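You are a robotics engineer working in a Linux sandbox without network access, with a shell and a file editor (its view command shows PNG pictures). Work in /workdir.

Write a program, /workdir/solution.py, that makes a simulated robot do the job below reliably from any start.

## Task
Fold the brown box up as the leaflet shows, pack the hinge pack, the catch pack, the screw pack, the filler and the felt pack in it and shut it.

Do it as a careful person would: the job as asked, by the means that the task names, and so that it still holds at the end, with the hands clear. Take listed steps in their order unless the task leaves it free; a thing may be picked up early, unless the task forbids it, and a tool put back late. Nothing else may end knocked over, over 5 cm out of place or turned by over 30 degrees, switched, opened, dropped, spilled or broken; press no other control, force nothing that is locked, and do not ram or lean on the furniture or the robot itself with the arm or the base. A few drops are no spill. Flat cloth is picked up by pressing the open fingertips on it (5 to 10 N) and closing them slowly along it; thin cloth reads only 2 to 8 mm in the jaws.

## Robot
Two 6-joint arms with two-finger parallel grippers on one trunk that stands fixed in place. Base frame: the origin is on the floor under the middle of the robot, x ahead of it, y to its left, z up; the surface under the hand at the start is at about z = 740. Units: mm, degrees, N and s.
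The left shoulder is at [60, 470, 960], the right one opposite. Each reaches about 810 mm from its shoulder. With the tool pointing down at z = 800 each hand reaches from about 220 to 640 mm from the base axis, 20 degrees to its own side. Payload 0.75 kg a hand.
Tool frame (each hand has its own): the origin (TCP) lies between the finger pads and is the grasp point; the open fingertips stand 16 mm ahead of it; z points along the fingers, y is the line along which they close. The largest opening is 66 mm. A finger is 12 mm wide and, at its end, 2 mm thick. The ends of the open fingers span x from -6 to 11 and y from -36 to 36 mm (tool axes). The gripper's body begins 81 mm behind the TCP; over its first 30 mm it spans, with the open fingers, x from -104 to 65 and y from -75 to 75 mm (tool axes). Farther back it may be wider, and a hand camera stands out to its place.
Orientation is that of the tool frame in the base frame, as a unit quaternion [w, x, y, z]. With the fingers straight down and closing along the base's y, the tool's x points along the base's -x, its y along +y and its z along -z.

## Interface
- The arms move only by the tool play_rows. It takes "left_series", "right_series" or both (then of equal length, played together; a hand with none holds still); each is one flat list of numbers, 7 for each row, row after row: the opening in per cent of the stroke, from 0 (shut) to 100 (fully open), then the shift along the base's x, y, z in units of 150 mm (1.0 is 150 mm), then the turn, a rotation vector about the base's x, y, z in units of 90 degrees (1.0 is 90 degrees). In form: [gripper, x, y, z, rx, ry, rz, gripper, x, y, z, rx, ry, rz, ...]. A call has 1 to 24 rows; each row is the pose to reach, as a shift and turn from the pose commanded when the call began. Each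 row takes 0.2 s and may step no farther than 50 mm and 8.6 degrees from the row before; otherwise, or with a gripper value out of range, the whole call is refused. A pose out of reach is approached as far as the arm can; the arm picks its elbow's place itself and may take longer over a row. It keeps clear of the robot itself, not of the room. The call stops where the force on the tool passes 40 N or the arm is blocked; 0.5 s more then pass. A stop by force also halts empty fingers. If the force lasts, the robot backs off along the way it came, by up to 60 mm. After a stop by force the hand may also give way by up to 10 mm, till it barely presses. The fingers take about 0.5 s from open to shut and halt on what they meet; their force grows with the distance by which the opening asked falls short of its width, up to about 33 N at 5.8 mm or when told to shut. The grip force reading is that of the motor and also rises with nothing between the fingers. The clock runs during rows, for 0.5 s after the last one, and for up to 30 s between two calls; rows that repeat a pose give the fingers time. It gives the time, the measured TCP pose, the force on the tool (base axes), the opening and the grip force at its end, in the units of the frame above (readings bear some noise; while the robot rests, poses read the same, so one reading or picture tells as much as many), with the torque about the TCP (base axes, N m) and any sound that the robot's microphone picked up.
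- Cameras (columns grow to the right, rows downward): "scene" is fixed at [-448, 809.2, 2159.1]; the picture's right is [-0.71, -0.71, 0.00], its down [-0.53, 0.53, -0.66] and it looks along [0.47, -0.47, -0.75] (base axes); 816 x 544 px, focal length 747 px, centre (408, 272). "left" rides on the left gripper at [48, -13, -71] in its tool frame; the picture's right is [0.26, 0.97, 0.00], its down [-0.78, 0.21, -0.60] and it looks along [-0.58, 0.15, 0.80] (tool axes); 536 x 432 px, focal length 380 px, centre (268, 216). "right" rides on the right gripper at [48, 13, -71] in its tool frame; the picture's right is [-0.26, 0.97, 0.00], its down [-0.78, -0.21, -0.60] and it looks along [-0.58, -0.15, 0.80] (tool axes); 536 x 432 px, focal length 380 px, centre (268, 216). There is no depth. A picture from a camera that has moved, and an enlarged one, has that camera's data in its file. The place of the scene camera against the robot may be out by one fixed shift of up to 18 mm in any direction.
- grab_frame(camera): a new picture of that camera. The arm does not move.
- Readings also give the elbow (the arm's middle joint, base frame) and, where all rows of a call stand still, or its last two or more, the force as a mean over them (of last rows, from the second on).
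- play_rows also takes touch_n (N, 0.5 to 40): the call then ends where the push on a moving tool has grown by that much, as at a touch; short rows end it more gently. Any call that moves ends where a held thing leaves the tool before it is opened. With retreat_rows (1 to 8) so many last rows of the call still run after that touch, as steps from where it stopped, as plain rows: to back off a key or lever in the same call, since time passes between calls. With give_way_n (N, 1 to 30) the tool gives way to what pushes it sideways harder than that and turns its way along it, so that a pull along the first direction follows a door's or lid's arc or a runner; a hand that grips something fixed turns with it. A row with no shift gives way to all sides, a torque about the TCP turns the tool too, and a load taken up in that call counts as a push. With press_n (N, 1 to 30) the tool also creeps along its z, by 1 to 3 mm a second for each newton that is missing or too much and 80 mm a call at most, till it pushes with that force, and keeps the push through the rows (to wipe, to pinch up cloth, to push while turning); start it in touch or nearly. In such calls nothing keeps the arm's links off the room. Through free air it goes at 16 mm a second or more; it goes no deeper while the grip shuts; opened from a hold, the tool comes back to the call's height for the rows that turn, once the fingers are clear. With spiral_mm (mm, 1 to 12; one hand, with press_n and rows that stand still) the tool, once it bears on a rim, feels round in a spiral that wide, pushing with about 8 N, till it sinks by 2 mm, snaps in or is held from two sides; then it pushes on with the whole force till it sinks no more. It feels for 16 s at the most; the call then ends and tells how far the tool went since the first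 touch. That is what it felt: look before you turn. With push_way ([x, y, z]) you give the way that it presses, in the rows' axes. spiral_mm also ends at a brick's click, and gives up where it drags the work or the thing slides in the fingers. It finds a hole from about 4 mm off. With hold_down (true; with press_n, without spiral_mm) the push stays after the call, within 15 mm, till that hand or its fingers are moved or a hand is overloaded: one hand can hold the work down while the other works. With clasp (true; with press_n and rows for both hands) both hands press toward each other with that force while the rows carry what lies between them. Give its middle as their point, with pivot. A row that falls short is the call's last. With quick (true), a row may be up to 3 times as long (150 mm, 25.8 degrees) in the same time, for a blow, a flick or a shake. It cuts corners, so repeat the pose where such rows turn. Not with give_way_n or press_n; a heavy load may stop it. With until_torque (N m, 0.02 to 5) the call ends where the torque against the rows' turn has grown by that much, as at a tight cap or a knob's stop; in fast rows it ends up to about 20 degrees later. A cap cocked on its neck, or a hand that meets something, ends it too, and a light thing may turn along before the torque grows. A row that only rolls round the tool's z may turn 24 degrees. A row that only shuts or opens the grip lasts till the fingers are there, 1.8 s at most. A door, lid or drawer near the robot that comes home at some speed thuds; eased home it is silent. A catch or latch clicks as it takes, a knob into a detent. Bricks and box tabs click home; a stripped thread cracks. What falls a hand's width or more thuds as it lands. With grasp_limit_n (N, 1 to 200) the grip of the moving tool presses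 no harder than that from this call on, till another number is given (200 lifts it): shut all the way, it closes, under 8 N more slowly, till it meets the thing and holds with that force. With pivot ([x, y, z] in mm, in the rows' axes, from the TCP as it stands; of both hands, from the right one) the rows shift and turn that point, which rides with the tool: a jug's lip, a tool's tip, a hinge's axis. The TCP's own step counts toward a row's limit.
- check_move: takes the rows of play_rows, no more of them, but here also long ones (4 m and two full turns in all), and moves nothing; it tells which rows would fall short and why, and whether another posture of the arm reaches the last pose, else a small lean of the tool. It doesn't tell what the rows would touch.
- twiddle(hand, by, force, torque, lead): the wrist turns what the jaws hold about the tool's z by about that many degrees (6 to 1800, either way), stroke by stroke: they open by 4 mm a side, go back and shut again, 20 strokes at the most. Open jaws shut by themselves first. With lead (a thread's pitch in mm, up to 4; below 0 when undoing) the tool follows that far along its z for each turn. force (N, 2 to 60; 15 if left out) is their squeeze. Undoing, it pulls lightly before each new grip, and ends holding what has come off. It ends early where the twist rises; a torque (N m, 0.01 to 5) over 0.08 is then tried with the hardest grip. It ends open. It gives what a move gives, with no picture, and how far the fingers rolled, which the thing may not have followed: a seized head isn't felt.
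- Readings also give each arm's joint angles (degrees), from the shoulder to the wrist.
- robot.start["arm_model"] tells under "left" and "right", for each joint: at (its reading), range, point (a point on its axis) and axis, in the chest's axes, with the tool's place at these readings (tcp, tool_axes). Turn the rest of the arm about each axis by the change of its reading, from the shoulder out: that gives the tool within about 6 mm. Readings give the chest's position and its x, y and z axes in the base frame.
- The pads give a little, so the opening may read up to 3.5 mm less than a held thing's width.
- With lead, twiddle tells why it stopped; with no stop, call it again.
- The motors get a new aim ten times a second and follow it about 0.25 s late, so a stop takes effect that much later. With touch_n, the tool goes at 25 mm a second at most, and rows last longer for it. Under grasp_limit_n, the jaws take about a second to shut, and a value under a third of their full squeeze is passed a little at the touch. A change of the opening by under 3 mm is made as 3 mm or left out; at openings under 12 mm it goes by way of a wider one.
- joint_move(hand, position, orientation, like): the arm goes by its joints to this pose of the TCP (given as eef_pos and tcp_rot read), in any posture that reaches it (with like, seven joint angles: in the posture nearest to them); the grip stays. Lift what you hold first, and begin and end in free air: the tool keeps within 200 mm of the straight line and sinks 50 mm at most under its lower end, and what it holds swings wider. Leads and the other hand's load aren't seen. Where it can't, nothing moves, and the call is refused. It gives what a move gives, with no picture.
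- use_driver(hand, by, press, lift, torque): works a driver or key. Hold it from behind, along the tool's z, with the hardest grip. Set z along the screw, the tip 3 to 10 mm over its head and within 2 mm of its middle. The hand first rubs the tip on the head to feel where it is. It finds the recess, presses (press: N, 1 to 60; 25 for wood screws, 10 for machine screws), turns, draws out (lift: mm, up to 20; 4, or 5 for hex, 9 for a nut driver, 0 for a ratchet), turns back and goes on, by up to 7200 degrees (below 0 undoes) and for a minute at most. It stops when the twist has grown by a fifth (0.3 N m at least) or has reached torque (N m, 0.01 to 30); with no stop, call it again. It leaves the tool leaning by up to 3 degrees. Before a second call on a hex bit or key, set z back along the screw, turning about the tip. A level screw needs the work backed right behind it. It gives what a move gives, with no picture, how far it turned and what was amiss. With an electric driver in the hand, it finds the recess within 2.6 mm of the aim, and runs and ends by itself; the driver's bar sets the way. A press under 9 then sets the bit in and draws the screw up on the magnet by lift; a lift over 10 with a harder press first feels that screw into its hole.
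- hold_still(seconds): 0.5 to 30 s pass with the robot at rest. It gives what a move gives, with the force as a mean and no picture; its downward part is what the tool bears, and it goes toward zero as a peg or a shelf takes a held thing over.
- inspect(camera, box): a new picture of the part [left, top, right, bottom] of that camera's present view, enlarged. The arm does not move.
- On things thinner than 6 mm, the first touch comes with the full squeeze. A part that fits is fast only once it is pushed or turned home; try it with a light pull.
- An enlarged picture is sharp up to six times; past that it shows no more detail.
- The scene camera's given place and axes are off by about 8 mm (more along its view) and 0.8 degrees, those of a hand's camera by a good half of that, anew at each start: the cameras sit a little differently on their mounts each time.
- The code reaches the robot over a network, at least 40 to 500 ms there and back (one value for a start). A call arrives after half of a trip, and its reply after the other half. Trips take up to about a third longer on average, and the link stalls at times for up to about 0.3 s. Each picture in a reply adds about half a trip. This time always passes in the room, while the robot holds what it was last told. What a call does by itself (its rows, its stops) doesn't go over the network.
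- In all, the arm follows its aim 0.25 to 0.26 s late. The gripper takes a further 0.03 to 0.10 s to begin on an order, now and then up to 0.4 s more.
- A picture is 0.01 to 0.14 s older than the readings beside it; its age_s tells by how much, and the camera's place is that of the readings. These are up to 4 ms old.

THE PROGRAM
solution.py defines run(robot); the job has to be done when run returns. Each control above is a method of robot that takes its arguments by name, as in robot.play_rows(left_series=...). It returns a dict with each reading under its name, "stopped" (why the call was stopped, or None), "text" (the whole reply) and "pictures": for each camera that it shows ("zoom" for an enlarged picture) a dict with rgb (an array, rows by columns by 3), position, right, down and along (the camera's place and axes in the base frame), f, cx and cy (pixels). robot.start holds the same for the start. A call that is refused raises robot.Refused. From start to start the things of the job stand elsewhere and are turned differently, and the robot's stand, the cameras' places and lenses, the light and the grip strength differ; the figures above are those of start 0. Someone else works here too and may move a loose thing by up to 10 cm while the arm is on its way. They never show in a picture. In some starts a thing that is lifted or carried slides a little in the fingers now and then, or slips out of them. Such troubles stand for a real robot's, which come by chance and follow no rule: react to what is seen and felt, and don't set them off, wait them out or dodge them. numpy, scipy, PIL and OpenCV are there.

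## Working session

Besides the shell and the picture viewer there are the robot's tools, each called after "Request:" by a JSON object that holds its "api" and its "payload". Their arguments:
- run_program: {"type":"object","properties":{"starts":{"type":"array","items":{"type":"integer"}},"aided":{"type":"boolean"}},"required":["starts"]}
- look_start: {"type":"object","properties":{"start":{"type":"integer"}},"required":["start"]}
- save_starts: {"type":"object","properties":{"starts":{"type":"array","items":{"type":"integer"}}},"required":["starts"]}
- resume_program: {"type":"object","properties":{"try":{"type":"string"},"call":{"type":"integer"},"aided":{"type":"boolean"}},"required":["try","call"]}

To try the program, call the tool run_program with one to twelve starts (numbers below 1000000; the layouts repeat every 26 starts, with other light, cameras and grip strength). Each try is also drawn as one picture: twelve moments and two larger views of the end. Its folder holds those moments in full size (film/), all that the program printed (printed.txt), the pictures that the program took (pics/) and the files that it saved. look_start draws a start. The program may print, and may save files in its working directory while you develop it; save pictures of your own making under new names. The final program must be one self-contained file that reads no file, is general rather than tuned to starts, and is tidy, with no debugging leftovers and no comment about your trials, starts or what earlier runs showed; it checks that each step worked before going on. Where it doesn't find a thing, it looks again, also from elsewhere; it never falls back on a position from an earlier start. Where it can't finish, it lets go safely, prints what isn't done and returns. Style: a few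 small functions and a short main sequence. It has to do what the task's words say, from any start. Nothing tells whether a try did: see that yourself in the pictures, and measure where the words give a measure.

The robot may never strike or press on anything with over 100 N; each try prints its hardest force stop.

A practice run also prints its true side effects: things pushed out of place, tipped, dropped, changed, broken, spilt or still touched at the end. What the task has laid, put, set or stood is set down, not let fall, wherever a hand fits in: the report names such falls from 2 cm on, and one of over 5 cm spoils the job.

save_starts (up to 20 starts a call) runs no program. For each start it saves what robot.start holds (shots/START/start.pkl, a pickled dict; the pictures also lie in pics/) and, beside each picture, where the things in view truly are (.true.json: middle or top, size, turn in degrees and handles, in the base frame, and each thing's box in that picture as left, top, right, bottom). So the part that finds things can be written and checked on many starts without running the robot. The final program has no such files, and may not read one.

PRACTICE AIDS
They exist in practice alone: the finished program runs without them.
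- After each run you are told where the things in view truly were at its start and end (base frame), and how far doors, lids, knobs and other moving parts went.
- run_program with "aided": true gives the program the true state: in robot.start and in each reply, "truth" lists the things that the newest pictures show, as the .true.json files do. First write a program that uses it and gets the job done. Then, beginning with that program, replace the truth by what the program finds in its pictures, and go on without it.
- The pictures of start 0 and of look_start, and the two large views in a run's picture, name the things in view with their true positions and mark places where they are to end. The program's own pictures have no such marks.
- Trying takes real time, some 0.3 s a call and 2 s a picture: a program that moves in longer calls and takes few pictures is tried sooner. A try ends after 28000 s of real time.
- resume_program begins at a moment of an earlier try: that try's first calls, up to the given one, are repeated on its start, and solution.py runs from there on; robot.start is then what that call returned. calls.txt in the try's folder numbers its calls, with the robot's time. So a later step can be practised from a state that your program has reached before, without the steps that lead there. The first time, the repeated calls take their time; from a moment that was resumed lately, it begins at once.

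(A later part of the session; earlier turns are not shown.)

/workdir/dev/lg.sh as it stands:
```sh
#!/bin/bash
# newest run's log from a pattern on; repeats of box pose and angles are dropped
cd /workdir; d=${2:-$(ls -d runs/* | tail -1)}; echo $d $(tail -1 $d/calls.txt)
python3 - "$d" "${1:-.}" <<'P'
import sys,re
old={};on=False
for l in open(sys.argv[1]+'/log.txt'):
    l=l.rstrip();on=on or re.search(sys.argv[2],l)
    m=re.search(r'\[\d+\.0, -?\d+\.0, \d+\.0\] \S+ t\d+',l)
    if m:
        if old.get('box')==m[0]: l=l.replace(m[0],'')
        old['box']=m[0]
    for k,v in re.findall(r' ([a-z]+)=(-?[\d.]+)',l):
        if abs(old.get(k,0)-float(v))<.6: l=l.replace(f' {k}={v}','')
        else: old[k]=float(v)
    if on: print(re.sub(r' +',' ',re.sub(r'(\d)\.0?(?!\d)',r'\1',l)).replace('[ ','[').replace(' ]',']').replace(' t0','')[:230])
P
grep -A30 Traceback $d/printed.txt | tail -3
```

```bash
cd /workdir/src && cat h_packs.py i_main.py lg.sh mk.sh fk.sh fake.py t6.py tr.py
```

```text
# ---------------------------------------------------------------- the things to pack

SCANS = [(380, 340, 330, 0, -20), (300, 340, 330, 60, -20), (460, 520, 330, 60, -20), (340, 280, 330, 0, -20),
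         (380, 460, 330, 0, -20), (470, 400, 300, 0, 0), (400, 190, 260, 90, -15)]


def grip(pose, R, height=0, gap=None):
    """The fingertips beside a thing, or this high over that place."""
    return Way(np.array([*pose[:2], TABLE + 7 + height]) - R @ TIP, R, gap, np.zeros(3))


def hover(pose, R):
    """From here the hand's camera sees the place to grip."""
    return Way(grip(pose, R).p + R @ (44, 0, -110), R, 66, np.zeros(3))


def hand_for(pose):
    return "left" if pose[1] > 0 else "right"


def in_reach(hand, way):
    """Whether a pose lies well within an arm's reach, with its wrist bent."""
    q = inverse(hand, way.p, way.R, (0, 0, 90, 0, 70, 0))
    return q is not None and q[2] > 40 and q[4] > 14 and (np.abs(q - LIMITS.T) > 5).all()


def way_to_grip(name, pose):
    """The lean and orientation of the best grip on a pack; far off or by the leaflet the hand leans."""
    hand, wanted = hand_for(pose), 30 if pose[0] > 530 and abs(pose[1]) < 400 else 0
    headings = range(0, 360, 15) if name == "filler" else (pose[2], pose[2] + 180)
    options = sorted((abs(lean - wanted) + 2 * abs(askew) + 3 * abs(tilt) + abs(wrap(heading - SIDE[hand] * (30 - wanted))) / 10,
                      heading + askew, lean, tilt)
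                     for heading, askew, lean, tilt in product(headings, (0, -12, 12, -24, 24), (0, 15, 25, 35), (0, -8, 8)))
    for _, heading, lean, tilt in options:
        R = rz(heading) @ spin([tilt, 0, 0]) @ tool(0, lean)
        if in_reach(hand, grip(pose, R)) and in_reach(hand, hover(pose, R)):
            return lean, R
    raise Trouble(f"the {name} is out of reach")


def scan(cell, names):
    """Look over the table from one place after another until these packs have been seen."""
    missing = set(names)
    for where in SCANS:
        cell.move(45, **{hand: [lookout(hand, *where)] for hand in SIDE})
        for view in [picture(cell, hand) for hand in SIDE]:
            for name, pose in spot_packs(view).items():
                if name in missing:
                    cell.packs[name] = pose
                    missing.remove(name)
                    seen_pack(cell, name)  #dev
        if not missing:
            return
    raise Trouble("not to be found: " + ", ".join(sorted(missing)))


def close_in(cell, name):
    """Hover over a pack until it is seen to lie where it was thought to; give the hand, its lean and orientation."""
    for _ in range(5):
        pose = cell.packs[name]
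        hand, (lean, R) = hand_for(pose), way_to_grip(name, pose)
        cell.move(40, **{hand: [hover(pose, R)]})
        now = spot_packs(picture(cell, hand)).get(name)
        if now is None:
            scan(cell, [name])
            continue
        cell.packs[name] = now
        seen_pack(cell, name)  #dev
        if np.linalg.norm(now[:2] - pose[:2]) < 12 and (name == "filler" or abs(wrap(now[2] - pose[2], 180)) < 6):
            return hand, lean, R
    raise Trouble(f"the {name} does not lie still")


def carry(cell, hand, name, R, goal, goal_R, height):
    """Pick a pack up and set it down elsewhere."""
    pose, width = cell.packs[name], PACKS[name].size[1]
    cell.move(free=True, **{hand: [grip(pose, R, 40), grip(pose, R, 22)]})
    cell.settle(hand, within=1.5)
    cell.move(10, free=True, **{hand: [grip(pose, R)]})
    for step, ways in ((24, [Way(gap=0)] * 5), (15, [grip(pose, R, height)]), (24, [grip(goal, goal_R, height)]),
                       (15, [grip(goal, goal_R, 26)]), (8, [grip(goal, goal_R, goal[2] - 1.5)])):
        cell.move(step, free=step > 8, limit=18, **{hand: ways})
        say(cell, hand, 'carry ' + name, truth=False)  #dev
        check_grip(cell, hand, width - 7, width + 4, "the " + name)
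    cell.move(limit=200, **{hand: [Way(gap=width + 7)] * 4})
    cell.rise(75, hand)
    cell.packs[name] = np.array([*goal[:2], rotvec(goal_R @ R.T)[2] + pose[2]])


def handy(name, pose):
    """Whether a pack lies clear of the folding and can be gripped from straight above."""
    return (pose[1] > 340 or pose[1] < -452) and np.linalg.norm(pose[:2] - shoulder(hand_for(pose))[:2]) < 560


def set_aside(cell, name):
    """Move a pack to a free place on its own side of the table."""
    hand, lean, R = close_in(cell, name)
    others = np.array([pose[:2] for other, pose in cell.packs.items() if other != name])
    spots = product(range(345, 561, 5), (380, 410)) if hand == "left" else product(range(345, 601, 5), (-480, -510))
    spot = max(spots, key=lambda spot: min(np.linalg.norm(others - spot, axis=1).min(), 95) - abs(spot[0] - 450) / 50 - abs(spot[1]) / 20)
    carry(cell, hand, name, R, (*spot, 0), tool(80 * SIDE[hand], lean), 34)


def packed(cell, name):
    return np.abs((cell.packs[name][:2] - cell.centre[:2]) @ rz(cell.yaw)[:2, :2]).max() < 80


def pack(cell, name):
    hand, lean, R = close_in(cell, name)
    x, y, heading = PACKS[name].spot
    goal = cell.place((x, -SIDE[hand] * y, 3)) - TABLE * UP
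    if not packed(cell, name):
        carry(cell, hand, name, R, goal, tool(cell.yaw + SIDE[hand] * heading, lean), 66)
# ---------------------------------------------------------------- the job

def let_go(cell):
    """Open the fingers and lift both hands away from wherever they are."""
    for gap, height in ((14, 0), (14, 90)):
        for arm in cell.arms.values():
            arm.take_over(cell.reading)
        with suppress(Trouble):
            cell.move(12, limit=200, **{hand: [Way(arm.aim.p + height * UP, gap=min(cell.reading[hand + "_opening"] + gap, 66)), Way()]
                                        for hand, arm in cell.arms.items()})
    for hand in SIDE:
        cell.jump(hand, lookout(hand))


def attempt(cell, what, action, *arguments, done=lambda: True, expect=None, places=(None,) * 3):
    """Try a step, with the box at one place after another, until it is seen to have worked."""
    for place in places:
        if place:
            bring(cell, *place)
        log(REC.i, 'STEP', what)  #dev
        try:
            action(cell, *arguments)
            worked = True
        except (Trouble, cell.robot.Refused) as trouble:
            print(f"While trying to {what}: {trouble}")
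            log(REC.i, 'TROUBLE', what, trouble)  #dev
            let_go(cell)
            worked = False
        if expect is not None:
            look(cell, expect if worked else {name: cell.angles.get(name, 0) for name in expect})
        if worked and done():
            return
    raise Trouble(f"could not {what}")


def bring(cell, x, y):
    there = lambda: abs(cell.centre[0] - x) < 5 and abs(cell.centre[1] - y) < 12 and abs(cell.yaw) < 3
    if not there():
        action = drag if cell.angles.get("front", 0) > 70 else slide
        attempt(cell, "move the box", action, x, y, done=there, expect={}, places=(None,) * 6)


def fold(cell, name, action, arguments, angle, low, high, places):
    done = lambda: low <= cell.angles[name] <= high
    attempt(cell, f"fold the {name}", action, *arguments, done=done, expect={name: angle}, places=places)


def make_room(cell):
    scan(cell, PACKS)
    for name in sorted(PACKS, key=lambda name: cell.packs[name][0]):
        if not handy(name, cell.packs[name]):
            attempt(cell, f"move the {name} aside", set_aside, name)
    look(cell, {})


def fold_tray(cell):
    here = [(408, -5)] * 4
    fold(cell, ("side", 1), fold_side, [1], 88, 78, 104, here)
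    fold(cell, ("side", -1), fold_side, [-1], 88, 78, 104, [(x, -5) for x in (414, 414, 427, 427, 406)])
    for s, t in ((1, -1), (-1, -1), (-1, 1), (1, 1)):
        fold(cell, ("ear", s, t), fold_ear, [s, t], 88, 55, 150, here)
    attempt(cell, "roll the front wall", fold_front, expect={"front": 90, "top": 90, "inner": 90}, places=here)


def fold_lid(cell):
    attempt(cell, "raise the lid", raise_lid, expect={"back": 0, "lid": 0}, places=[(400, 10)] * 3)
    for s, xs in ((-1, (404, 404, 417, 417, 395)), (1, (398,) * 4)):
        fold(cell, ("wing", s), fold_wing, [s], 98, 84, 120, [(x, 145) for x in xs])
    fold(cell, "flap", fold_flap, [], 60, 44, 85, [(398, 145)] * 4)


def fill(cell):
    bring(cell, 390, 0)
    for name in PACKS:
        attempt(cell, f"pack the {name}", pack, name, expect={}, places=(None,) * 4)


def close(cell):
    attempt(cell, "shut the box", shut, done=lambda: cell.angles["lid"] > 82, places=[(390, 0)] * 3,
            expect={"back": 90, "lid": 90, "flap": 90})


def run(robot):
    robot = Rec(robot, *RESUME)  #dev
    cell = Cell(robot)
    stages = [make_room, fold_tray, fold_lid, fill, close]
    try:
        survey(cell)
        if abs(wrap(cell.yaw)) > 90:
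            cell = Cell(Mirror(robot, cell.reading))
            survey(cell)
        while stages:
            stages[0](cell)
            stages.pop(0)
    except (Trouble, robot.Refused) as trouble:
        with suppress(Trouble, robot.Refused):
            let_go(cell)
        print(f"Stopped: {trouble}. Not done: " + ", ".join(stage.__name__.replace("_", " ") for stage in stages))
        log('STOPPED', trouble)  #dev
#!/bin/bash
# lg.sh run a b : log lines of calls a..b, without the ears and sides once they are done
awk -v a=$2 -v b=$3 '$1+0>0{n=$1+0} n>=a && n<=b' /workdir/runs/$1/log.txt | grep -v "stops so far[^,]*, the hardest at [0-9]* N.\]" | sed -E "s/ear[+-][+-]=(8[0-9]|9[0-3]) *//g; s/side[+-]=(8[6-9]|9[0-2]) *//g; s/\.0,/,/g; s/\.0\]/]/g; s/ +/ /g; s/\[ /[/g; s/ t0 / /" | cut -c1-${4:-160}
#!/bin/bash
cd /workdir/src; for f in "$@"; do cat $f.py; echo; echo; done > ../solution.py
#!/bin/bash
# fk.sh "starts" functions... : dry runs on two cores, short output
cd /workdir/src; S=$1; shift
echo $S | tr ' ' '\n' | xargs -P2 -I{} sh -c "python3 fake.py {} $* 2>&1 | grep -v settle | cut -c1-160 | awk 'NR<=4 || /fake ok|Stopped|While|Error/' | paste -sd' ' | sed 's/^/{}: /; s/make_room:[0-9]*\///g'"
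"""Kinematic stand-in for the robot: catches reach errors, near collisions and typos before a real try."""
import sys,pickle,json,inspect,numpy as np
sys.path.insert(0,'/workdir/dev')
from geom import hand_parts,poly_dist,cKDTree,Rot,nearest,margin,inverse,SIDE
class Fake:
    class Refused(Exception): pass
    def __init__(s,n,g):
        s.start=pickle.load(open(f'/workdir/shots/{n}/start.pkl','rb'));s.start['truth']=json.load(open(f'/workdir/shots/{n}/pics/000_scene.true.json'))['things'];s.G=g;g['FAKE']=s
        s.P={h:(np.array(s.start[h+'_eef_pos']),Rot.from_quat(np.roll(s.start[h+'_tcp_rot'],-1)).as_matrix()) for h in SIDE};s.t=0;s.g={h:100 for h in SIDE};s.q={h:inverse(h,*s.P[h]) for h in SIDE};s.n=0
    def reply(s):
        r=dict(s.start,text='clock',clock=s.t,pictures={},stopped=None);s.n+=1
        for h,(p,R) in s.P.items():
            sag,play=s.G['sag_and_play'](h,s.q[h]);q=s.q[h]+sag;p,R=s.G['forward'](h,q)
            r[h+'_eef_pos']=list(p);r[h+'_tcp_rot']=list(np.roll(Rot.from_matrix(R).as_quat(),1));r[h+'_joint angles']=list(np.insert(q,2,0));r[h+'_opening']=s.g[h]*.66
        return r
    def play_rows(s,left_series=None,right_series=None,**k):
        for h,x in(('left',left_series),('right',right_series)):
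            if not x: continue
            x=np.reshape(x,(-1,7));p0,R0=s.P[h];assert len(x)<=24
            for r in x:
                p,R=p0+150*r[1:4],Rot.from_rotvec(r[4:]*np.pi/2).as_matrix()@R0;pp,RR=s.P[h]
                assert np.linalg.norm(p-pp)<=50 and np.degrees(Rot.from_matrix(R@RR.T).magnitude())<=8.6,'row too long';assert 0<=r[0]<=100
                q=nearest(h,p,R,s.q[h])
                if q is None or np.abs(q-s.q[h]).max()>25: print('JOINTS',s.n,h,s.q[h],q)
                s.P[h]=(p,R);s.g[h]=r[0];s.q[h]=s.q[h] if q is None else q
        s.t+=.2*len(left_series or right_series)/7+.7;return s.reply()
    def joint_move(s,hand,position,orientation,like=None):
        s.P[hand]=(np.array(position),Rot.from_quat(np.roll(orientation,-1)).as_matrix());s.q[hand]=nearest(hand,*s.P[hand],np.delete(like,2));s.t+=3;return s.reply()
    def hold_still(s,seconds): s.t+=seconds;return s.reply()
    def grab_frame(s,camera): return dict(s.reply(),pictures={camera:s.start['pictures'].get(camera)})
    def inspect(s,camera,box): return s.grab_frame(camera)
    def check(s,c,rows):
        if len(sys.argv)>2 and not any(f.function in sys.argv[2:] for f in inspect.stack()): return
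        low={};G=s.G;tag='/'.join(f'{f.function}:{f.lineno}' for f in inspect.stack()[2:6][::-1] if f.function not in('move','against','<module>','run','attempt','fold','<listcomp>'))
        def note(k,v): low[k]=min(low.get(k,1e9),v)
        n=max(map(len,rows.values()));q={h:c.arms[h].q for h in SIDE};B=G['rz'](c.yaw);fr={k:G['panel_frame'](k,c.angles) for k in G['PANELS']}
        for i in list(range(0,n-1,2))+[n-1]:
            parts={}
            for h in SIDE:
                p,R,g,f=rows[h][min(i,len(rows[h])-1)] if h in rows else c.arms[h].aim
                qq=nearest(h,p-c.arms[h].shift,R,q[h])
                if qq is None: print('UNREACHABLE',tag,h,p,inverse(h,p,R));continue
                q[h]=qq;parts[h]=hand_parts(h,p,R,g,qq)
                if h not in rows: continue
                note(h[0]+' joints',margin(qq));note(h[0]+' sing',abs(qq[4]));note(h[0]+' reach',(605-np.linalg.norm(p-200*R[:,2]-G['shoulder'](h)))/2)
                for k,P in parts[h].items():
                    note(f'{h[0]} {k} platform',np.hypot(np.maximum(P[:,0]-170,0),np.maximum(P[:,2]-833,0)).min()-10)
                    if k in('f+','f-'): continue
                    note(f'{h[0]} {k} table',P[:,2].min()-740)
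                    for nme,(Rp,t) in fr.items(): note(f'{h[0]} {k} {nme}',poly_dist(((P-c.centre)@B-t)@Rp,G['PANELS'][nme].outline).min())
            if len(parts)==2:
                T=cKDTree(np.vstack(list(parts['left'].values())));note('hands',T.query(np.vstack(list(parts['right'].values())))[0].min()-15)
        bad={k:round(v) for k,v in low.items() if v<8}
        if bad: print(s.n,tag,bad)
if __name__=='__main__':
    g={};exec(compile(open('/workdir/solution.py').read(),'solution.py','exec'),g);f=Fake(int(sys.argv[1]),g)
    T={t['name']:t for t in f.start['truth']};mir=[1]
    def fit_arms(cell,V):
        m=-1 if isinstance(cell.robot,g['Mirror']) else 1;mir[0]=m;b=T['brown box'];cell.centre=np.array([b['centre'][0],m*b['centre'][1],740]);cell.yaw=g['wrap'](b['yaw']-180 if m>0 else -b['yaw']);f.cell=cell;return True
    def spot(view):
        return {name:f.cell.packs.get(name,np.array([T[name]['centre'][0],mir[0]*T[name]['centre'][1],mir[0]*T[name]['yaw']])) for name in g['PACKS']}
    g.update(fit_arms=fit_arms,spot_packs=spot,fit_box=lambda c,V,k:0,picture=lambda c,h:c.wait(.5))
    import os;os.makedirs('/tmp/fk',exist_ok=True);os.chdir('/tmp/fk');g['run'](f);print('fake ok',f.t,f.n)
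RESUME = ('049_start12', 143)
def fine(cell, e, tag):
    A = cell.arms[e.hand]; t = cell.where(e.hand, e.tip()); T = things(cell)
    a = [v['now'] for n, v in T.items() if NAMES.get(n[10:]) == e.name]
    a = a[0] if a else np.nan
    log(REC.i, tag, 'tip', t.round(2), 'F', np.round(cell.reading[e.hand + '_ft_force']), 'op', cell.reading[e.hand + '_opening'], 'ang', a, 'tip-edge %.2f' % (t[2] - e.reach * np.sin(np.radians(a))), T['brown box']['centre'])
def fold_tray(cell):
    bring(cell, 407, -5)
    R, holder = tool(-90, 28), tool(80, 42)
    e = Edge(cell, 'left', ('side', -1), 25, 53.5, R)
    cell.move(left=[e.at(0, 6, 8, -120)], right=[cell.at((20, 0, 130), holder)])
    hold(cell, 'right', 20, 0, holder, 30)
    mv = lambda ways, step=4: cell.against('left', ways, step)
    for i, (scoop, d, d2, N) in enumerate([(6, 2, 0, 22), (6, 4, 4, 22), (6, 4, 4, 30), (0, 4, 4, 22), (12, 4, 4, 22), (6, 7, 7, 28), (-6, 4, 4, 26)]):
        log('--', scoop, d, d2, N)
        e.come_down(scoop, 90 if i == 0 else 25); fine(cell, e, 'above')
        mv([e.at(0, scoop, 7, lift=-d)]); fine(cell, e, 'table')
        mv([e.at(0, scoop, push=2, lift=-d)]); fine(cell, e, 'edge')
        if i == 0: cell.robot.grab_frame(camera='left')
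        mv([e.at(0, scoop, push=N, lift=-d2)]); fine(cell, e, 'push')
        if i == 0: cell.robot.grab_frame(camera='left')
        mv([e.at(0, scoop, push=N)]); fine(cell, e, 'zero')
        mv([e.at(4, scoop, push=N, lift=2)]); fine(cell, e, 'up4')
        if i == 0: cell.robot.grab_frame(camera='left')
        mv([e.at(6, scoop, push=N, lift=3)]); fine(cell, e, 'up6')
        cell.wait(2); fine(cell, e, 'wait')
        mv([e.at(0, scoop, push=N), e.at(0, scoop, 8, -3)]); fine(cell, e, 'off')
    raise Trouble('end')
"""truth angles and tips after each call: tr.py run a b hand"""
import sys;from rd import *
from scipy.spatial.transform import Rotation as Ro
start,C=load(sys.argv[1]);h=sys.argv[4]
for i in range(int(sys.argv[2]),min(len(C),int(sys.argv[3]))):
    n,k,r=C[i]
    if 'clock' not in r: print(i+1,n);continue
    T=r.get('truth') or [];R=Ro.from_quat(np.roll(r[h+'_tcp_rot'],-1)).as_matrix()
    print(i+1,n[:4],len(k.get(h+'_series',[]))//7,(r[h+'_eef_pos']+R@[4,0,16]-[0,0,740]).round(),np.round(r[h+'_ft_force']),r[h+'_opening'],' '.join(f"{''.join(w[0] for w in t['name'][10:].split())}={t['now']:.0f}" for t in T if abs(t.get('now',0))>.5))
```

```bash
cd /workdir/src && grep -n "STEP\|TROUBLE\|STOPPED" ../runs/051_start0/log.txt | cut -c1-140; ls ../runs/051_start0; cat lib.py | head -80
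```

```text
10:133 STEP move the felt pack aside
17:147 STEP move the screw pack aside
25:165 STEP move the box
33:176 STEP move the box
41:187 STEP move the box
49:198 STEP move the box
55:208 STEP fold the ('side', 1)
77:245 STEP fold the ('side', -1)
99:286 STEP move the box
111:299 STEP fold the ('ear', 1, -1)
115:316 STEP fold the ('ear', -1, -1)
119:333 STEP fold the ('ear', -1, 1)
123:349 STEP fold the ('ear', 1, 1)
127:367 STEP roll the front wall
136:382 TROUBLE roll the front wall stopped in row 5 (right hand): the held thing left the tool; the commanded pose is now the measured one
138:391 STEP roll the front wall
147:408 TROUBLE roll the front wall stopped in row 8 (right hand): the held thing left the tool; the commanded pose is now the measured one
149:417 STEP roll the front wall
175:464 STEP move the box
179:478 STEP raise the lid
205:525 STEP move the box
209:538 STEP fold the ('wing', -1)
220:557 TROUBLE fold the ('wing', -1) stopped in row 2 (right hand): the force on the tool passed its limit at 40 N (the readings are from a
229:566 STEP move the box
243:578 STEP fold the ('wing', -1)
283:606 STEP move the box
300:621 STEP fold the ('wing', -1)
340:649 STEP fold the ('wing', -1)
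380:677 STEP move the box
395:690 STEP fold the ('wing', -1)
435:718 STEP fold the ('wing', 1)
482:747 STEP fold the flap
498:758 TROUBLE fold the flap stopped in row 9 (left hand): the force on the tool passed its limit at 40 N (the readings are from after the 
507:767 STEP fold the flap
547:793 STEP move the box
564:808 STEP fold the flap
592:828 STEP fold the flap
625:STOPPED could not fold the flap
calls.txt
film
film.png
log.txt
pics
printed.txt
rec.pkl
solution.py
"""loads the sources for offline work"""
import pickle,json,time,sys
for f in 'a_geo b_box dev c_cell d_see e_moves f_tray g_lid h_packs i_main'.split(): exec(compile(open(f'/workdir/src/{f}.py').read(),f,'exec'))
np.set_printoptions(suppress=True,precision=2,linewidth=200)
def pics(run):
    out=[]
    with open(f'/workdir/runs/{run}/rec.pkl','rb') as f:
        start=last=pickle.load(f)
        while True:
            try: n,k,r=pickle.load(f)
            except EOFError: break
            if isinstance(r,str): continue
            if n=='grab_frame' and k['camera'] in SIDE: out.append((k['camera'],last,r['pictures'][k['camera']],{t['name']:t for t in r.get('truth') or []}))
            elif 'left_eef_pos' in r: last=r
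    class Robot: pass
    R=Robot();R.start=start
    return Cell(R),out
def views(cell,P): return [View(cell.arms[h],r,p) for h,r,p,t in P]
def sheet(ims,cols,scale=1,path='/tmp/a.png'):
    ims=[cv2.resize(i,None,fx=scale,fy=scale,interpolation=cv2.INTER_AREA) for i in ims];ims+=[0*ims[0]]*(-len(ims)%cols)
    cv2.imwrite(path,np.vstack([np.hstack(ims[i:i+cols]) for i in range(0,len(ims),cols)])[...,::-1])
def cal48(n):
    cell,P=pics(f'048_start{n}');cell.centre,cell.yaw,A=pickle.load(open('/workdir/dev/cal48.pkl','rb'))[n]
    for h,a in cell.arms.items(): a.offset,a.shift,a.lens=A[h]
    T={t['name']:t for t in cell.robot.start['truth']}
    for p in P: T.update(p[3])
    b=T['brown box'];G=rz(cell.yaw-b['yaw']+180)
    return cell,P,{k:((G@(np.array(T[k]['centre'])-b['centre'])+cell.centre)[:2],T[k]['yaw']+rotvec(G)[2]) for k in PACKS}
def rep(f,*pairs):
    f='/workdir/src/'+f;s=open(f).read()
    for a,b in pairs:
        assert a in s,(f,a); s=s.replace(a,b)
    open(f,'w').write(s)
def looks(run):
    """replays a run offline up to its end and gives, for each fit_box call, (call, cell before, views, truth, result)"""
    import os,copy
    sys.path.insert(0,'/workdir/src');from rd import load
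    start,C=load(run);g={};exec(compile(open(f'/workdir/runs/{run}/solution.py').read(),'s','exec'),g)
    class R:
        Refused=type('Refused',(Exception,),{})
        def __init__(s): s.start=start;s.i=0;s.truth=start.get('truth');s.raw=[]
        def __getattr__(s,n):
            def call(**k):
                if s.i>=len(C): raise SystemExit
                s.i+=1;r=C[s.i-1][2]
                if isinstance(r,str): raise s.Refused(r)
                s.truth=r.get('truth') or s.truth;return r
            return call
    robot=R();g['Rec']=lambda *a:robot;g['REC']=robot;g['log']=g['print']=lambda *a:None;out=[];V=g['View'].__init__;F=g['fit_box'];raw=[]
    def init(s,arm,reading,picture):
        V(s,arm,reading,picture);s.raw=(arm.hand,reading,picture);raw.append((robot.i,*s.raw,(arm.offset,arm.shift,arm.lens),{t['name']:t for t in robot.truth or []}))
    def fit(cell,views,*a):
        before=(cell.centre,cell.yaw,dict(cell.angles));u=F(cell,views,*a)
        out.append(dict(call=robot.i,args=a,before=before,after=(cell.centre,cell.yaw,dict(cell.angles)),u=u,raw=[v.raw for v in views],cal={h:(a.offset,a.shift,a.lens) for h,a in cell.arms.items()},truth={t['name']:t for t in robot.truth or []},mirror=isinstance(cell.robot,g['Mirror'])));return u
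    g['View'].__init__=init;g['fit_box']=fit
    try: g['run'](robot)
    except SystemExit: pass
    return out,raw
def cached(run):
    import os;f=f'/tmp/looks_{run}.pkl'
    if not os.path.exists(f): pickle.dump(looks(run),open(f,'wb'))
    return pickle.load(open(f,'rb'))
def revive(L):
    class Robot: pass
    R=Robot();R.start=L['raw'][0][1];cell=Cell(R);cell.centre,cell.yaw,cell.angles=L['before'];cell.angles=dict(cell.angles)
    for h,a in cell.arms.items(): a.offset,a.shift,a.lens=L['cal'][h]
    return cell,[View(cell.arms[h],r,p) for h,r,p in L['raw']]
def overlay(cell,v,rgb,masks=False):
    im=rgb.copy()
    if masks: im=(im*.5).astype(np.uint8);im[v.card]=(200,140,60);im[v.table]=(40,80,200)
    for c in box_solids(cell.angles):
        s=(c@rz(cell.yaw).T+cell.centre-v.eye)@v.axes;px=v.middle+v.f*s[:,:2]/np.maximum(s[:,2:],10)
        cv2.polylines(im,[np.int32(16*px[1::2])],True,(0,255,0),1,cv2.LINE_AA,4)
    return im
```

```bash
cd /workdir/src && ./lg.sh 051_start0 525 680 175
```

```text
525 LOOK 1064 0.04 [404.2 5.5] -0.3 front=90 top=90 inner=90 | true [403, -10] 0.0 flap=1 lid=-1 top=88 front=90 inner=92 
525 STEP move the box
529 pinched l tip [-0. 100.5 25.2] err [-0. 2.5 0.2] F [-3. 4. 5.] op 8.4 32.8 [403, -10] 0.0 inner=92 front=90 top=88 
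530 dragged l tip [2.8 95.8 28. ] err [2.8 -2.2 3. ] F [2. -2. -2.] op 9.9 0.1 [404, -145] 0.0 t1 inner=93 front=90 top=86 
538 LOOK 1090 0.08 [405.5 142. ] -0.6 front=90 top=90 inner=90 | true [404, -145] 0.0 top=86 front=90 inner=93 flap=1 lid=-2
538 STEP fold the ('wing', -1)
544 hold l tip [25.5 -236. 3.1] err [0.5 -1. 0.1] F [-1. 3. 23.] op 0.0 25.7 [404, -145] 0.0 t1 back=1 flap=1 
549 ('wing', -1) r tip [-139.5 -262.3 -1.8] err [2.5 -0.3 -1.1] F [-15. -5. 0.] op 66.1 0.0 [405, -145] 0.0 t1 back=1 flap=1 
550 ('wing', -1) r tip [-139.1 -262.3 5.2] err [2.5 -0.3 -2.9] F [-15. 1. -4.] op 66.1 0.6 [405, -145] 0.0 t1 wing+=9 back=1 flap=1 
551 ('wing', -1) r tip [-152.5 -262.4 7.4] err [0.4 -0.4 2.2] F [2. 2. -3.] op 65.9 0.0 [405, -145] 1.0 t1 wing+=1 back=1 flap=1 
552 ('wing', -1) r tip [-138.9 -262.3 -1.3] err [3.1 -0.3 -0.6] F [-18. -3. -2.] op 66.1 0.3 [406, -145] 1.0 t1 wing+=1 back=1 flap=1 
553 ('wing', -1) r tip [-128.1 -263.6 31.8] err [-1.2 -1.6 -3.4] F [-5. 2. -5.] op 65.9 0.1 [406, -145] 1.0 t1 wing+=45 back=1 flap=1 
554 ('wing', -1) r tip [-148.5 -261.7 25.8] err [-0.2 0.3 1.7] F [2. 3. -2.] op 65.9 0.0 [406, -145] 1.0 t1 wing+=18 back=1 flap=1 
555 ('wing', -1) r tip [-150.8 -264.2 6.1] err [-0.8 -2.2 -0.2] F [-2. -2. 1.] op 65.9 0.1 [406, -145] 1.0 t1 wing+=18 back=1 flap=1 
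556 ('wing', -1) r tip [-127.9 -262.2 25.7] err [-7.4 -0.2 -1.1] F [-9. -4. -1.] op 65.9 0.1 [406, -145] 1.0 t1 wing+=43 back=1 flap=1 
ODD 1127.9 ['stops so far: 1, the hardest at 40 N', 'stopped in row 2 (right hand): the force on the tool passed its limit at 40 N (the readings are from after the stop); the 
557 TROUBLE fold the ('wing', -1) stopped in row 2 (right hand): the force on the tool passed its limit at 40 N (the readings are from after the stop); the commanded pose is n
566 LOOK 1140 0.04 [413.5 144. ] 0.2 front=90 top=90 inner=90 wing-=30 | true [411, -147] -1.0 top=86 front=90 inner=93 flap=1 lid=-1
566 STEP move the box
569 pinched l tip [-1.9 96.1 22.5] err [-1.9 -1.9 -2.5] F [3. -1. 5.] op 8.4 33.1 [411, -144] -1.0 inner=94 front=90 top=86 
570 dragged l tip [-0.7 98.2 22.7] err [-0.7 0.2 -2.3] F [3. -2. -0.] op 8.4 33.4 [404, -147] -1.0 inner=94 front=90 top=86 
578 LOOK 1162 0.05 [405.8 144. ] 0.8 front=90 top=90 inner=90 wing-=30 | true [404, -147] -1.0 top=86 front=90 inner=94 flap=1 lid=-2
578 STEP fold the ('wing', -1)
584 hold l tip [27.2 -235.3 3.3] err [2.2 -0.3 0.3] F [1. 1. 23.] op 0.0 24.8 [404, -147] -1.0 t1 back=1 wing+=29 flap=1 
589 ('wing', -1) r tip [-149.6 -263.1 7.2] err [0.4 -1.1 0.9] F [-1. -2. 2.] op 65.9 0.0 [404, -147] -1.0 t1 wing+=29 back=1 flap=1 
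590 ('wing', -1) r tip [-121.4 -263.2 24.9] err [-0.8 -1.2 -1.9] F [-3. 2. -4.] op 65.9 0.0 [404, -147] -1.0 t1 wing+=56 back=1 flap=1 
591 ('wing', -1) r tip [-121.3 -262.8 26.3] err [-0.8 -0.8 -0.5] F [2. 3. -3.] op 30.2 1.1 [404, -147] -1.0 t1 wing+=56 back=1 flap=1 
592 ('wing', -1) r tip [-63.2 -263.4 15.4] err [-0.5 -1.4 0.1] F [-4. -2. 5.] op 30.2 0.6 [404, -147] -1.0 t1 wing+=160 back=1 flap=1 
593 ('wing', -1) r tip [-62.8 -263.2 14.1] err [-0.2 -1.2 -1.2] F [-4. -2. 4.] op 30.2 1.0 [404, -147] -1.0 t1 wing+=162 back=1 flap=1 
594 ('wing', -1) r tip [-62.6 -263.2 13.8] err [0. -1.2 -1.5] F [-5. -2. 4.] op 30.4 0.8 [404, -147] -1.0 t1 wing+=163 back=1 flap=1 
595 ('wing', -1) r tip [-62.5 -263.1 13.6] err [0.1 -1.1 -1.7] F [-3. -1. 4.] op 30.4 1.2 [404, -147] -1.0 t1 wing+=163 back=1 flap=1 
596 ('wing', -1) r tip [-62.4 -263.1 13.3] err [0.2 -1.1 -1.9] F [-3. -0. 4.] op 30.4 1.5 [404, -147] -1.0 t1 wing+=163 back=1 flap=1 
597 ('wing', -1) r tip [-62.3 -263.1 13.3] err [0.3 -1.1 -2. ] F [-2. -1. 3.] op 30.4 1.1 [404, -147] -1.0 t1 wing+=163 back=1 flap=1 
598 ('wing', -1) r tip [-62.3 -263.2 13.2] err [0.3 -1.2 -2.1] F [-4. -1. 3.] op 30.4 1.3 [404, -147] -1.0 t1 wing+=164 back=1 flap=1 
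599 ('wing', -1) r tip [-114.9 -262.8 36.6] err [-2.2 -0.8 -0.6] F [3. 2. -2.] op 30.0 0.0 [404, -147] -1.0 t1 wing+=98 back=1 flap=1 
606 LOOK 1215 0.05 [404.2 146.5] 0.7 front=90 top=90 inner=90 wing-=130 | true [402, -150] -1.0 top=86 front=90 inner=94 flap=1 wing+=98
606 STEP move the box
612 pinched l tip [-0.6 100.1 22.5] err [-0.6 2.1 -2.5] F [2. 1. 9.] op 8.4 33.4 [402, -150] -1.0 inner=95 front=90 top=86 
613 dragged l tip [-1.9 97.6 24.1] err [-1.9 -0.4 -0.9] F [-3. 2. 1.] op 8.4 33.1 [412, -146] 1.0 inner=95 front=90 top=86 
621 LOOK 1240 0.05 [415. 143.] -0.9 front=90 top=90 inner=90 wing-=130 | true [413, -146] 1.0 top=85 front=90 inner=94 flap=1 wing+=98
621 STEP fold the ('wing', -1)
627 hold l tip [25.8 -235.4 3.3] err [0.8 -0.4 0.3] F [4. -4. 20.] op 0.0 26.0 [413, -146] 1.0 t1 back=1 wing+=98 flap=1 
632 ('wing', -1) r tip [-150.9 -263.6 6.5] err [-0.9 -1.6 0.2] F [-1. -1. -0.] op 65.9 0.0 [413, -146] 1.0 t1 wing+=98 back=1 flap=1 
633 ('wing', -1) r tip [-116.2 -262.7 29.3] err [4.3 -0.7 2.4] F [-1. -1. -2.] op 65.9 0.0 [413, -146] 1.0 t1 wing+=98 back=1 flap=1 
634 ('wing', -1) r tip [-117.4 -262.7 28.1] err [3.2 -0.7 1.3] F [2. 3. -2.] op 30.0 0.0 [413, -146] 1.0 t1 wing+=98 back=1 flap=1 
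635 ('wing', -1) r tip [-61.9 -262.9 15.3] err [0.7 -0.9 -0. ] F [-1. -1. 5.] op 29.8 0.0 [413, -146] 1.0 t1 wing+=161 back=1 flap=1 
636 ('wing', -1) r tip [-61.5 -262.9 14.4] err [1.1 -0.9 -0.9] F [-1. 0. 5.] op 30.0 0.1 [413, -146] 1.0 t1 wing+=162 back=1 flap=1 
637 ('wing', -1) r tip [-61.3 -262.9 14.1] err [1.3 -0.9 -1.2] F [-2. -1. 4.] op 30.0 0.2 [413, -146] 1.0 t1 wing+=163 back=1 flap=1 
638 ('wing', -1) r tip [-61. -263. 13.9] err [1.6 -1. -1.4] F [-1. -0. 4.] op 30.2 0.5 [413, -146] 1.0 t1 wing+=163 back=1 flap=1 
639 ('wing', -1) r tip [-61. -263.1 13.6] err [1.7 -1.1 -1.6] F [-1. 1. 5.] op 30.0 0.6 [413, -146] 1.0 t1 wing+=164 back=1 flap=1 
640 ('wing', -1) r tip [-60.9 -263.2 13.5] err [1.7 -1.2 -1.7] F [-2. 1. 4.] op 30.0 0.9 [413, -146] 1.0 t1 wing+=164 back=1 flap=1 
641 ('wing', -1) r tip [-61. -263.1 13.5] err [1.6 -1.1 -1.8] F [-3. -1. 3.] op 30.2 0.8 [413, -146] 1.0 t1 wing+=164 back=1 flap=1 
642 ('wing', -1) r tip [-112.7 -263.3 37.6] err [0. -1.3 0.3] F [3. 3. -2.] op 30.0 0.1 [413, -146] 1.0 t1 wing+=98 back=1 flap=1 
649 LOOK 1293 0.05 [414.5 144.2] -0.9 front=90 top=90 inner=90 wing-=132 | true [412, -147] 1.0 top=85 front=90 inner=94 flap=1 wing+=98
649 STEP fold the ('wing', -1)
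655 hold l tip [21.7 -237.2 3.2] err [-3.3 -2.2 0.2] F [-2. 4. 22.] op 0.0 23.1 [413, -147] 1.0 wing+=98 flap=1 
660 ('wing', -1) r tip [-149.2 -264.5 7.6] err [0.8 -2.5 1.3] F [-2. -1. 1.] op 65.9 0.0 [413, -147] 1.0 wing+=98 flap=1 
661 ('wing', -1) r tip [-116.1 -262.4 28.8] err [4.4 -0.4 1.9] F [-0. 1. -2.] op 65.9 0.1 [413, -147] 1.0 wing+=98 flap=1 
662 ('wing', -1) r tip [-115. -261.9 28.6] err [5.5 0.1 1.7] F [3. 2. -2.] op 30.0 0.1 [413, -147] 1.0 wing+=98 flap=1 
663 ('wing', -1) r tip [-61.4 -263.2 14.9] err [1.2 -1.2 -0.4] F [-3. -1. 4.] op 30.0 0.1 [413, -147] 1.0 wing+=162 flap=1 
664 ('wing', -1) r tip [-61.2 -263.3 14.2] err [1.5 -1.3 -1.1] F [-3. -2. 4.] op 30.2 1.3 [413, -147] 1.0 wing+=162 flap=1 
665 ('wing', -1) r tip [-61. -263.3 14. ] err [1.6 -1.3 -1.3] F [-3. -1. 3.] op 30.2 1.1 [413, -147] 1.0 wing+=163 flap=1 
666 ('wing', -1) r tip [-61. -263.3 13.9] err [1.6 -1.3 -1.4] F [-3. -2. 3.] op 30.4 0.9 [413, -147] 1.0 wing+=163 flap=1 
667 ('wing', -1) r tip [-60.8 -263.4 13.7] err [1.8 -1.4 -1.6] F [-4. -2. 3.] op 30.4 1.5 [413, -147] 1.0 wing+=163 flap=1 
668 ('wing', -1) r tip [-60.8 -263.2 13.6] err [1.8 -1.2 -1.7] F [-4. -1. 3.] op 30.2 1.1 [413, -147] 1.0 wing+=164 flap=1 
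669 ('wing', -1) r tip [-60.7 -263.3 13.5] err [1.9 -1.3 -1.8] F [-3. -3. 4.] op 30.2 0.6 [413, -147] 1.0 wing+=164 flap=1 
670 ('wing', -1) r tip [-112.2 -262.5 37.8] err [0.6 -0.5 0.6] F [3. 2. -2.] op 30.0 0.0 [413, -147] 1.0 wing+=98 flap=1 
677 LOOK 1347 0.05 [414.5 143.8] -0.6 front=90 top=90 inner=90 wing-=126 | true [413, -147] 1.0 top=85 front=90 inner=94 flap=1 wing+=98
677 STEP move the box
```

```bash
cd /workdir/src && ./lg.sh 051_start0 710 860 175 | grep -v "('wing'"
```

```text
718 LOOK 1423 0.05 [397.8 144.8] 0.4 front=90 top=90 inner=90 wing-=100 | true [395, -148] 0.0 top=85 front=90 inner=94 flap=1 wing+=98
721 hold l tip [-25.9 -235.3 3. ] err [-0.9 -0.3 0. ] F [-1. 2. 24.] op 0.0 26.0 [395, -148] 0.0 wing+=98 flap=1 
747 LOOK 1488 0.05 [400. 144.] -0.6 front=90 top=90 inner=90 wing+=100 wing-=102 | true [397, -147] 0.0 top=85 front=90 inner=94 flap=1 wing-=100
747 STEP fold the flap
751 hold l tip [4.6 -257.5 3.1] err [-0.4 -2.5 0.1] F [2. -2. 20.] op 0.0 25.9 [397, -147] 0.0 wing-=100 wing+=98 flap=1 
755 flap r tip [-13.7 -393.3 1. ] err [1.3 -0.3 1.7] F [0. -18. 3.] op 66.1 0.5 [398, -146] 0.0 flap=1 wing-=100 wing+=98 
756 flap r tip [-13.8 -392.9 5.6] err [1.2 -0.3 -2.5] F [1. -20. -2.] op 66.1 0.1 [398, -146] 0.0 flap=7 wing-=100 wing+=98 
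757 flap r tip [-12.2 -403.9 7.8] err [2.8 -0. 2.6] F [1. 2. -2.] op 65.9 0.0 [399, -151] 0.0 flap=3 wing+=98 wing-=100 
ODD 1514.5 ['stops so far: 2, the hardest at 40 N', 'stopped in row 9 (left hand): the force on the tool passed its limit at 40 N (the readings are from after the stop); the c
758 TROUBLE fold the flap stopped in row 9 (left hand): the force on the tool passed its limit at 40 N (the readings are from after the stop); the commanded pose is now the me
767 LOOK 1527 0.05 [401.2 147.5] -0.8 front=90 top=90 inner=90 wing+=100 wing-=102 | true [399, -151] 0.0 top=85 front=90 inner=94 flap=3 wing-=100
767 STEP fold the flap
771 hold l tip [7.8 -254.1 3.3] err [2.8 0.9 0.3] F [-6. 7. 24.] op 0.0 26.1 [399, -151] 0.0 wing-=100 wing+=98 flap=3 
774 flap r tip [-13.7 -392.6 1.2] err [1.3 0.4 1.9] F [-1. -18. 4.] op 66.1 0.8 [399, -150] 0.0 flap=3 wing-=100 wing+=98 
775 flap r tip [-16.4 -380.7 10. ] err [-1.4 11.8 1.8] F [-0. -7. -4.] op 65.9 0.3 [402, -161] 1.0 flap=13 wing+=98 wing-=100 
776 flap r tip [-14.1 -403.1 7.2] err [0.9 0.8 2. ] F [2. 2. -2.] op 65.9 0.1 [402, -162] 1.0 flap=2 wing-=100 wing+=98 
777 flap r tip [-16.1 -379.1 1.9] err [-1.1 13.9 2.6] F [0. -5. -1.] op 65.9 0.4 [402, -164] 1.0 flap=2 wing+=98 wing-=100 
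778 flap r tip [-16.8 -369.3 36.8] err [-1.8 8.5 1.5] F [-0. -0. -2.] op 65.9 0.0 [402, -165] 1.0 flap=2 wing-=100 wing+=98 
779 flap r tip [-14.2 -398.9 26.3] err [0.8 0.3 2.1] F [2. 3. -2.] op 65.9 0.0 [402, -165] 1.0 flap=2 wing-=100 wing+=98 
780 flap r tip [-14.6 -402. 6.3] err [0.4 -1. -0. ] F [-0. -1. 1.] op 65.9 0.0 [402, -165] 1.0 flap=2 wing-=100 wing+=98 
781 flap r tip [-16.1 -366.8 28.5] err [-1.1 4.6 1.4] F [-0. -1. -2.] op 65.9 0.1 [402, -165] 1.0 flap=2 wing-=100 wing+=98 
782 flap r tip [-13.1 -367.1 30.6] err [1.9 4.3 3.5] F [2. 2. -2.] op 30.0 0.0 [402, -165] 1.0 flap=2 wing-=100 wing+=98 
783 flap r tip [-16.6 -335. 37.1] err [-1.6 4.3 -0.6] F [-1. -3. 1.] op 30.0 0.0 [402, -165] 1.0 flap=2 wing-=100 wing+=98 
784 flap r tip [-16.7 -334.8 37.1] err [-1.7 4.5 -0.6] F [-1. -1. -0.] op 30.0 0.1 [402, -165] 1.0 flap=2 wing-=100 wing+=98 
785 flap r tip [-16.4 -334.7 37. ] err [-1.4 4.6 -0.7] F [-1. -1. 0.] op 30.0 0.0 [402, -165] 1.0 flap=2 wing-=100 wing+=98 
786 flap r tip [-14.7 -375.8 27.5] err [0.3 1.4 0. ] F [0. 1. 2.] op 30.0 0.2 [402, -165] 1.0 flap=2 wing-=100 wing+=98 
793 LOOK 1583 0.1 [404.8 160.8] -1.2 front=90 top=90 inner=90 back=-6 flap=34 wing+=94 wing-=96 | true [402, -166] 1.0 top=85 front=90 inner=94 flap=2 wing-=100
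793 STEP move the box
799 pinched l tip [-0. 99.6 24.1] err [-0. 1.6 -0.9] F [-4. 3. 4.] op 8.4 32.6 [402, -164] 1.0 inner=96 front=90 top=85 
800 dragged l tip [1.7 100.3 23.9] err [1.7 2.3 -1.1] F [-4. 3. -0.] op 8.4 33.4 [396, -149] 0.0 inner=96 front=90 top=85 
808 LOOK 1608 0.09 [399. 143.8] -0.6 front=90 top=90 inner=90 back=-6 flap=34 wing+=94 wing-=96 | true [396, -149] 0.0 top=84 front=90 inner=95 flap=2 wing-=100
808 STEP fold the flap
811 hold l tip [4.5 -255.7 3.1] err [-0.5 -0.7 0.1] F [-0. 1. 23.] op 0.0 24.8 [396, -149] 0.0 t1 wing-=100 wing+=98 flap=2 
815 flap r tip [-16.3 -401. 7. ] err [-1.3 0. 0.7] F [-1. -1. 1.] op 65.9 0.1 [396, -149] 0.0 t1 flap=2 wing-=100 wing+=98 
816 flap r tip [-16.7 -365.6 30.6] err [-1.7 5.8 3.6] F [1. -1. -2.] op 65.9 0.0 [396, -149] 0.0 t1 flap=2 wing-=100 wing+=98 
817 flap r tip [-12.7 -366. 32.3] err [2.3 5.4 5.3] F [2. 3. -2.] op 30.0 0.2 [396, -149] 0.0 t1 flap=2 wing-=100 wing+=98 
818 flap r tip [-18.1 -335.3 38. ] err [-3.1 4.1 0.2] F [-1. -3. 1.] op 30.0 0.1 [396, -149] 0.0 t1 flap=2 wing-=100 wing+=98 
819 flap r tip [-17.7 -334.3 38.2] err [-2.7 5. 0.4] F [-1. -2. 0.] op 30.0 0.1 [396, -149] 0.0 t1 flap=2 wing-=100 wing+=98 
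820 flap r tip [-17.5 -334.2 38.3] err [-2.5 5.1 0.5] F [-1. -1. 0.] op 30.0 0.0 [396, -149] 0.0 t1 flap=2 wing-=100 wing+=98 
821 flap r tip [-13.8 -375.9 28.4] err [1.2 1.3 1. ] F [0. 0. 0.] op 30.0 0.0 [396, -149] 0.0 t1 flap=2 wing-=100 wing+=98 
828 LOOK 1649 0.1 [399. 144.] -0.6 front=90 top=90 inner=90 back=-6 flap=36 wing+=94 wing-=96 | true [397, -150] 0.0 top=84 front=90 inner=95 flap=2 wing-=100
828 STEP fold the flap
832 hold l tip [5.5 -255.5 3.1] err [0.5 -0.5 0.1] F [-2. 5. 22.] op 0.0 26.1 [397, -150] 0.0 wing-=100 wing+=98 flap=2 
836 flap r tip [-15.6 -401. 7. ] err [-0.6 0. 0.7] F [-1. -1. 2.] op 65.9 0.1 [397, -150] 0.0 flap=2 wing-=100 wing+=98 
837 flap r tip [-14.4 -365.3 31.7] err [0.6 6.2 4.6] F [-1. -0. -2.] op 65.9 0.1 [397, -150] 0.0 flap=2 wing-=100 wing+=98 
838 flap r tip [-13.8 -365.9 32.8] err [1.2 5.6 5.8] F [1. 2. -2.] op 30.0 0.1 [397, -150] 0.0 flap=2 wing-=100 wing+=98 
839 flap r tip [-15.6 -334. 38.8] err [-0.6 5.3 1. ] F [-2. -3. 0.] op 30.0 0.0 [397, -149] 0.0 flap=2 wing-=100 wing+=98 
840 flap r tip [-15.2 -334.6 38.4] err [-0.2 4.8 0.7] F [-1. -2. 1.] op 30.0 0.0 [397, -149] 0.0 flap=2 wing-=100 wing+=98 
841 flap r tip [-15. -334.3 38.5] err [0. 5.1 0.8] F [0. -1. 1.] op 30.0 0.1 [397, -149] 0.0 flap=2 wing-=100 wing+=98 
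842 flap r tip [-13.4 -373.6 27.6] err [1.6 3.6 0.1] F [-0. 1. 2.] op 30.0 0.2 [397, -149] 0.0 flap=2 wing-=100 wing+=98 
849 LOOK 1692 0.11 [399. 144.] -0.7 front=90 top=90 inner=90 back=-6 flap=36 wing+=94 wing-=96 | true [397, -150] 0.0 top=84 front=90 inner=95 flap=2 wing-=100
STOPPED could not fold the flap
```

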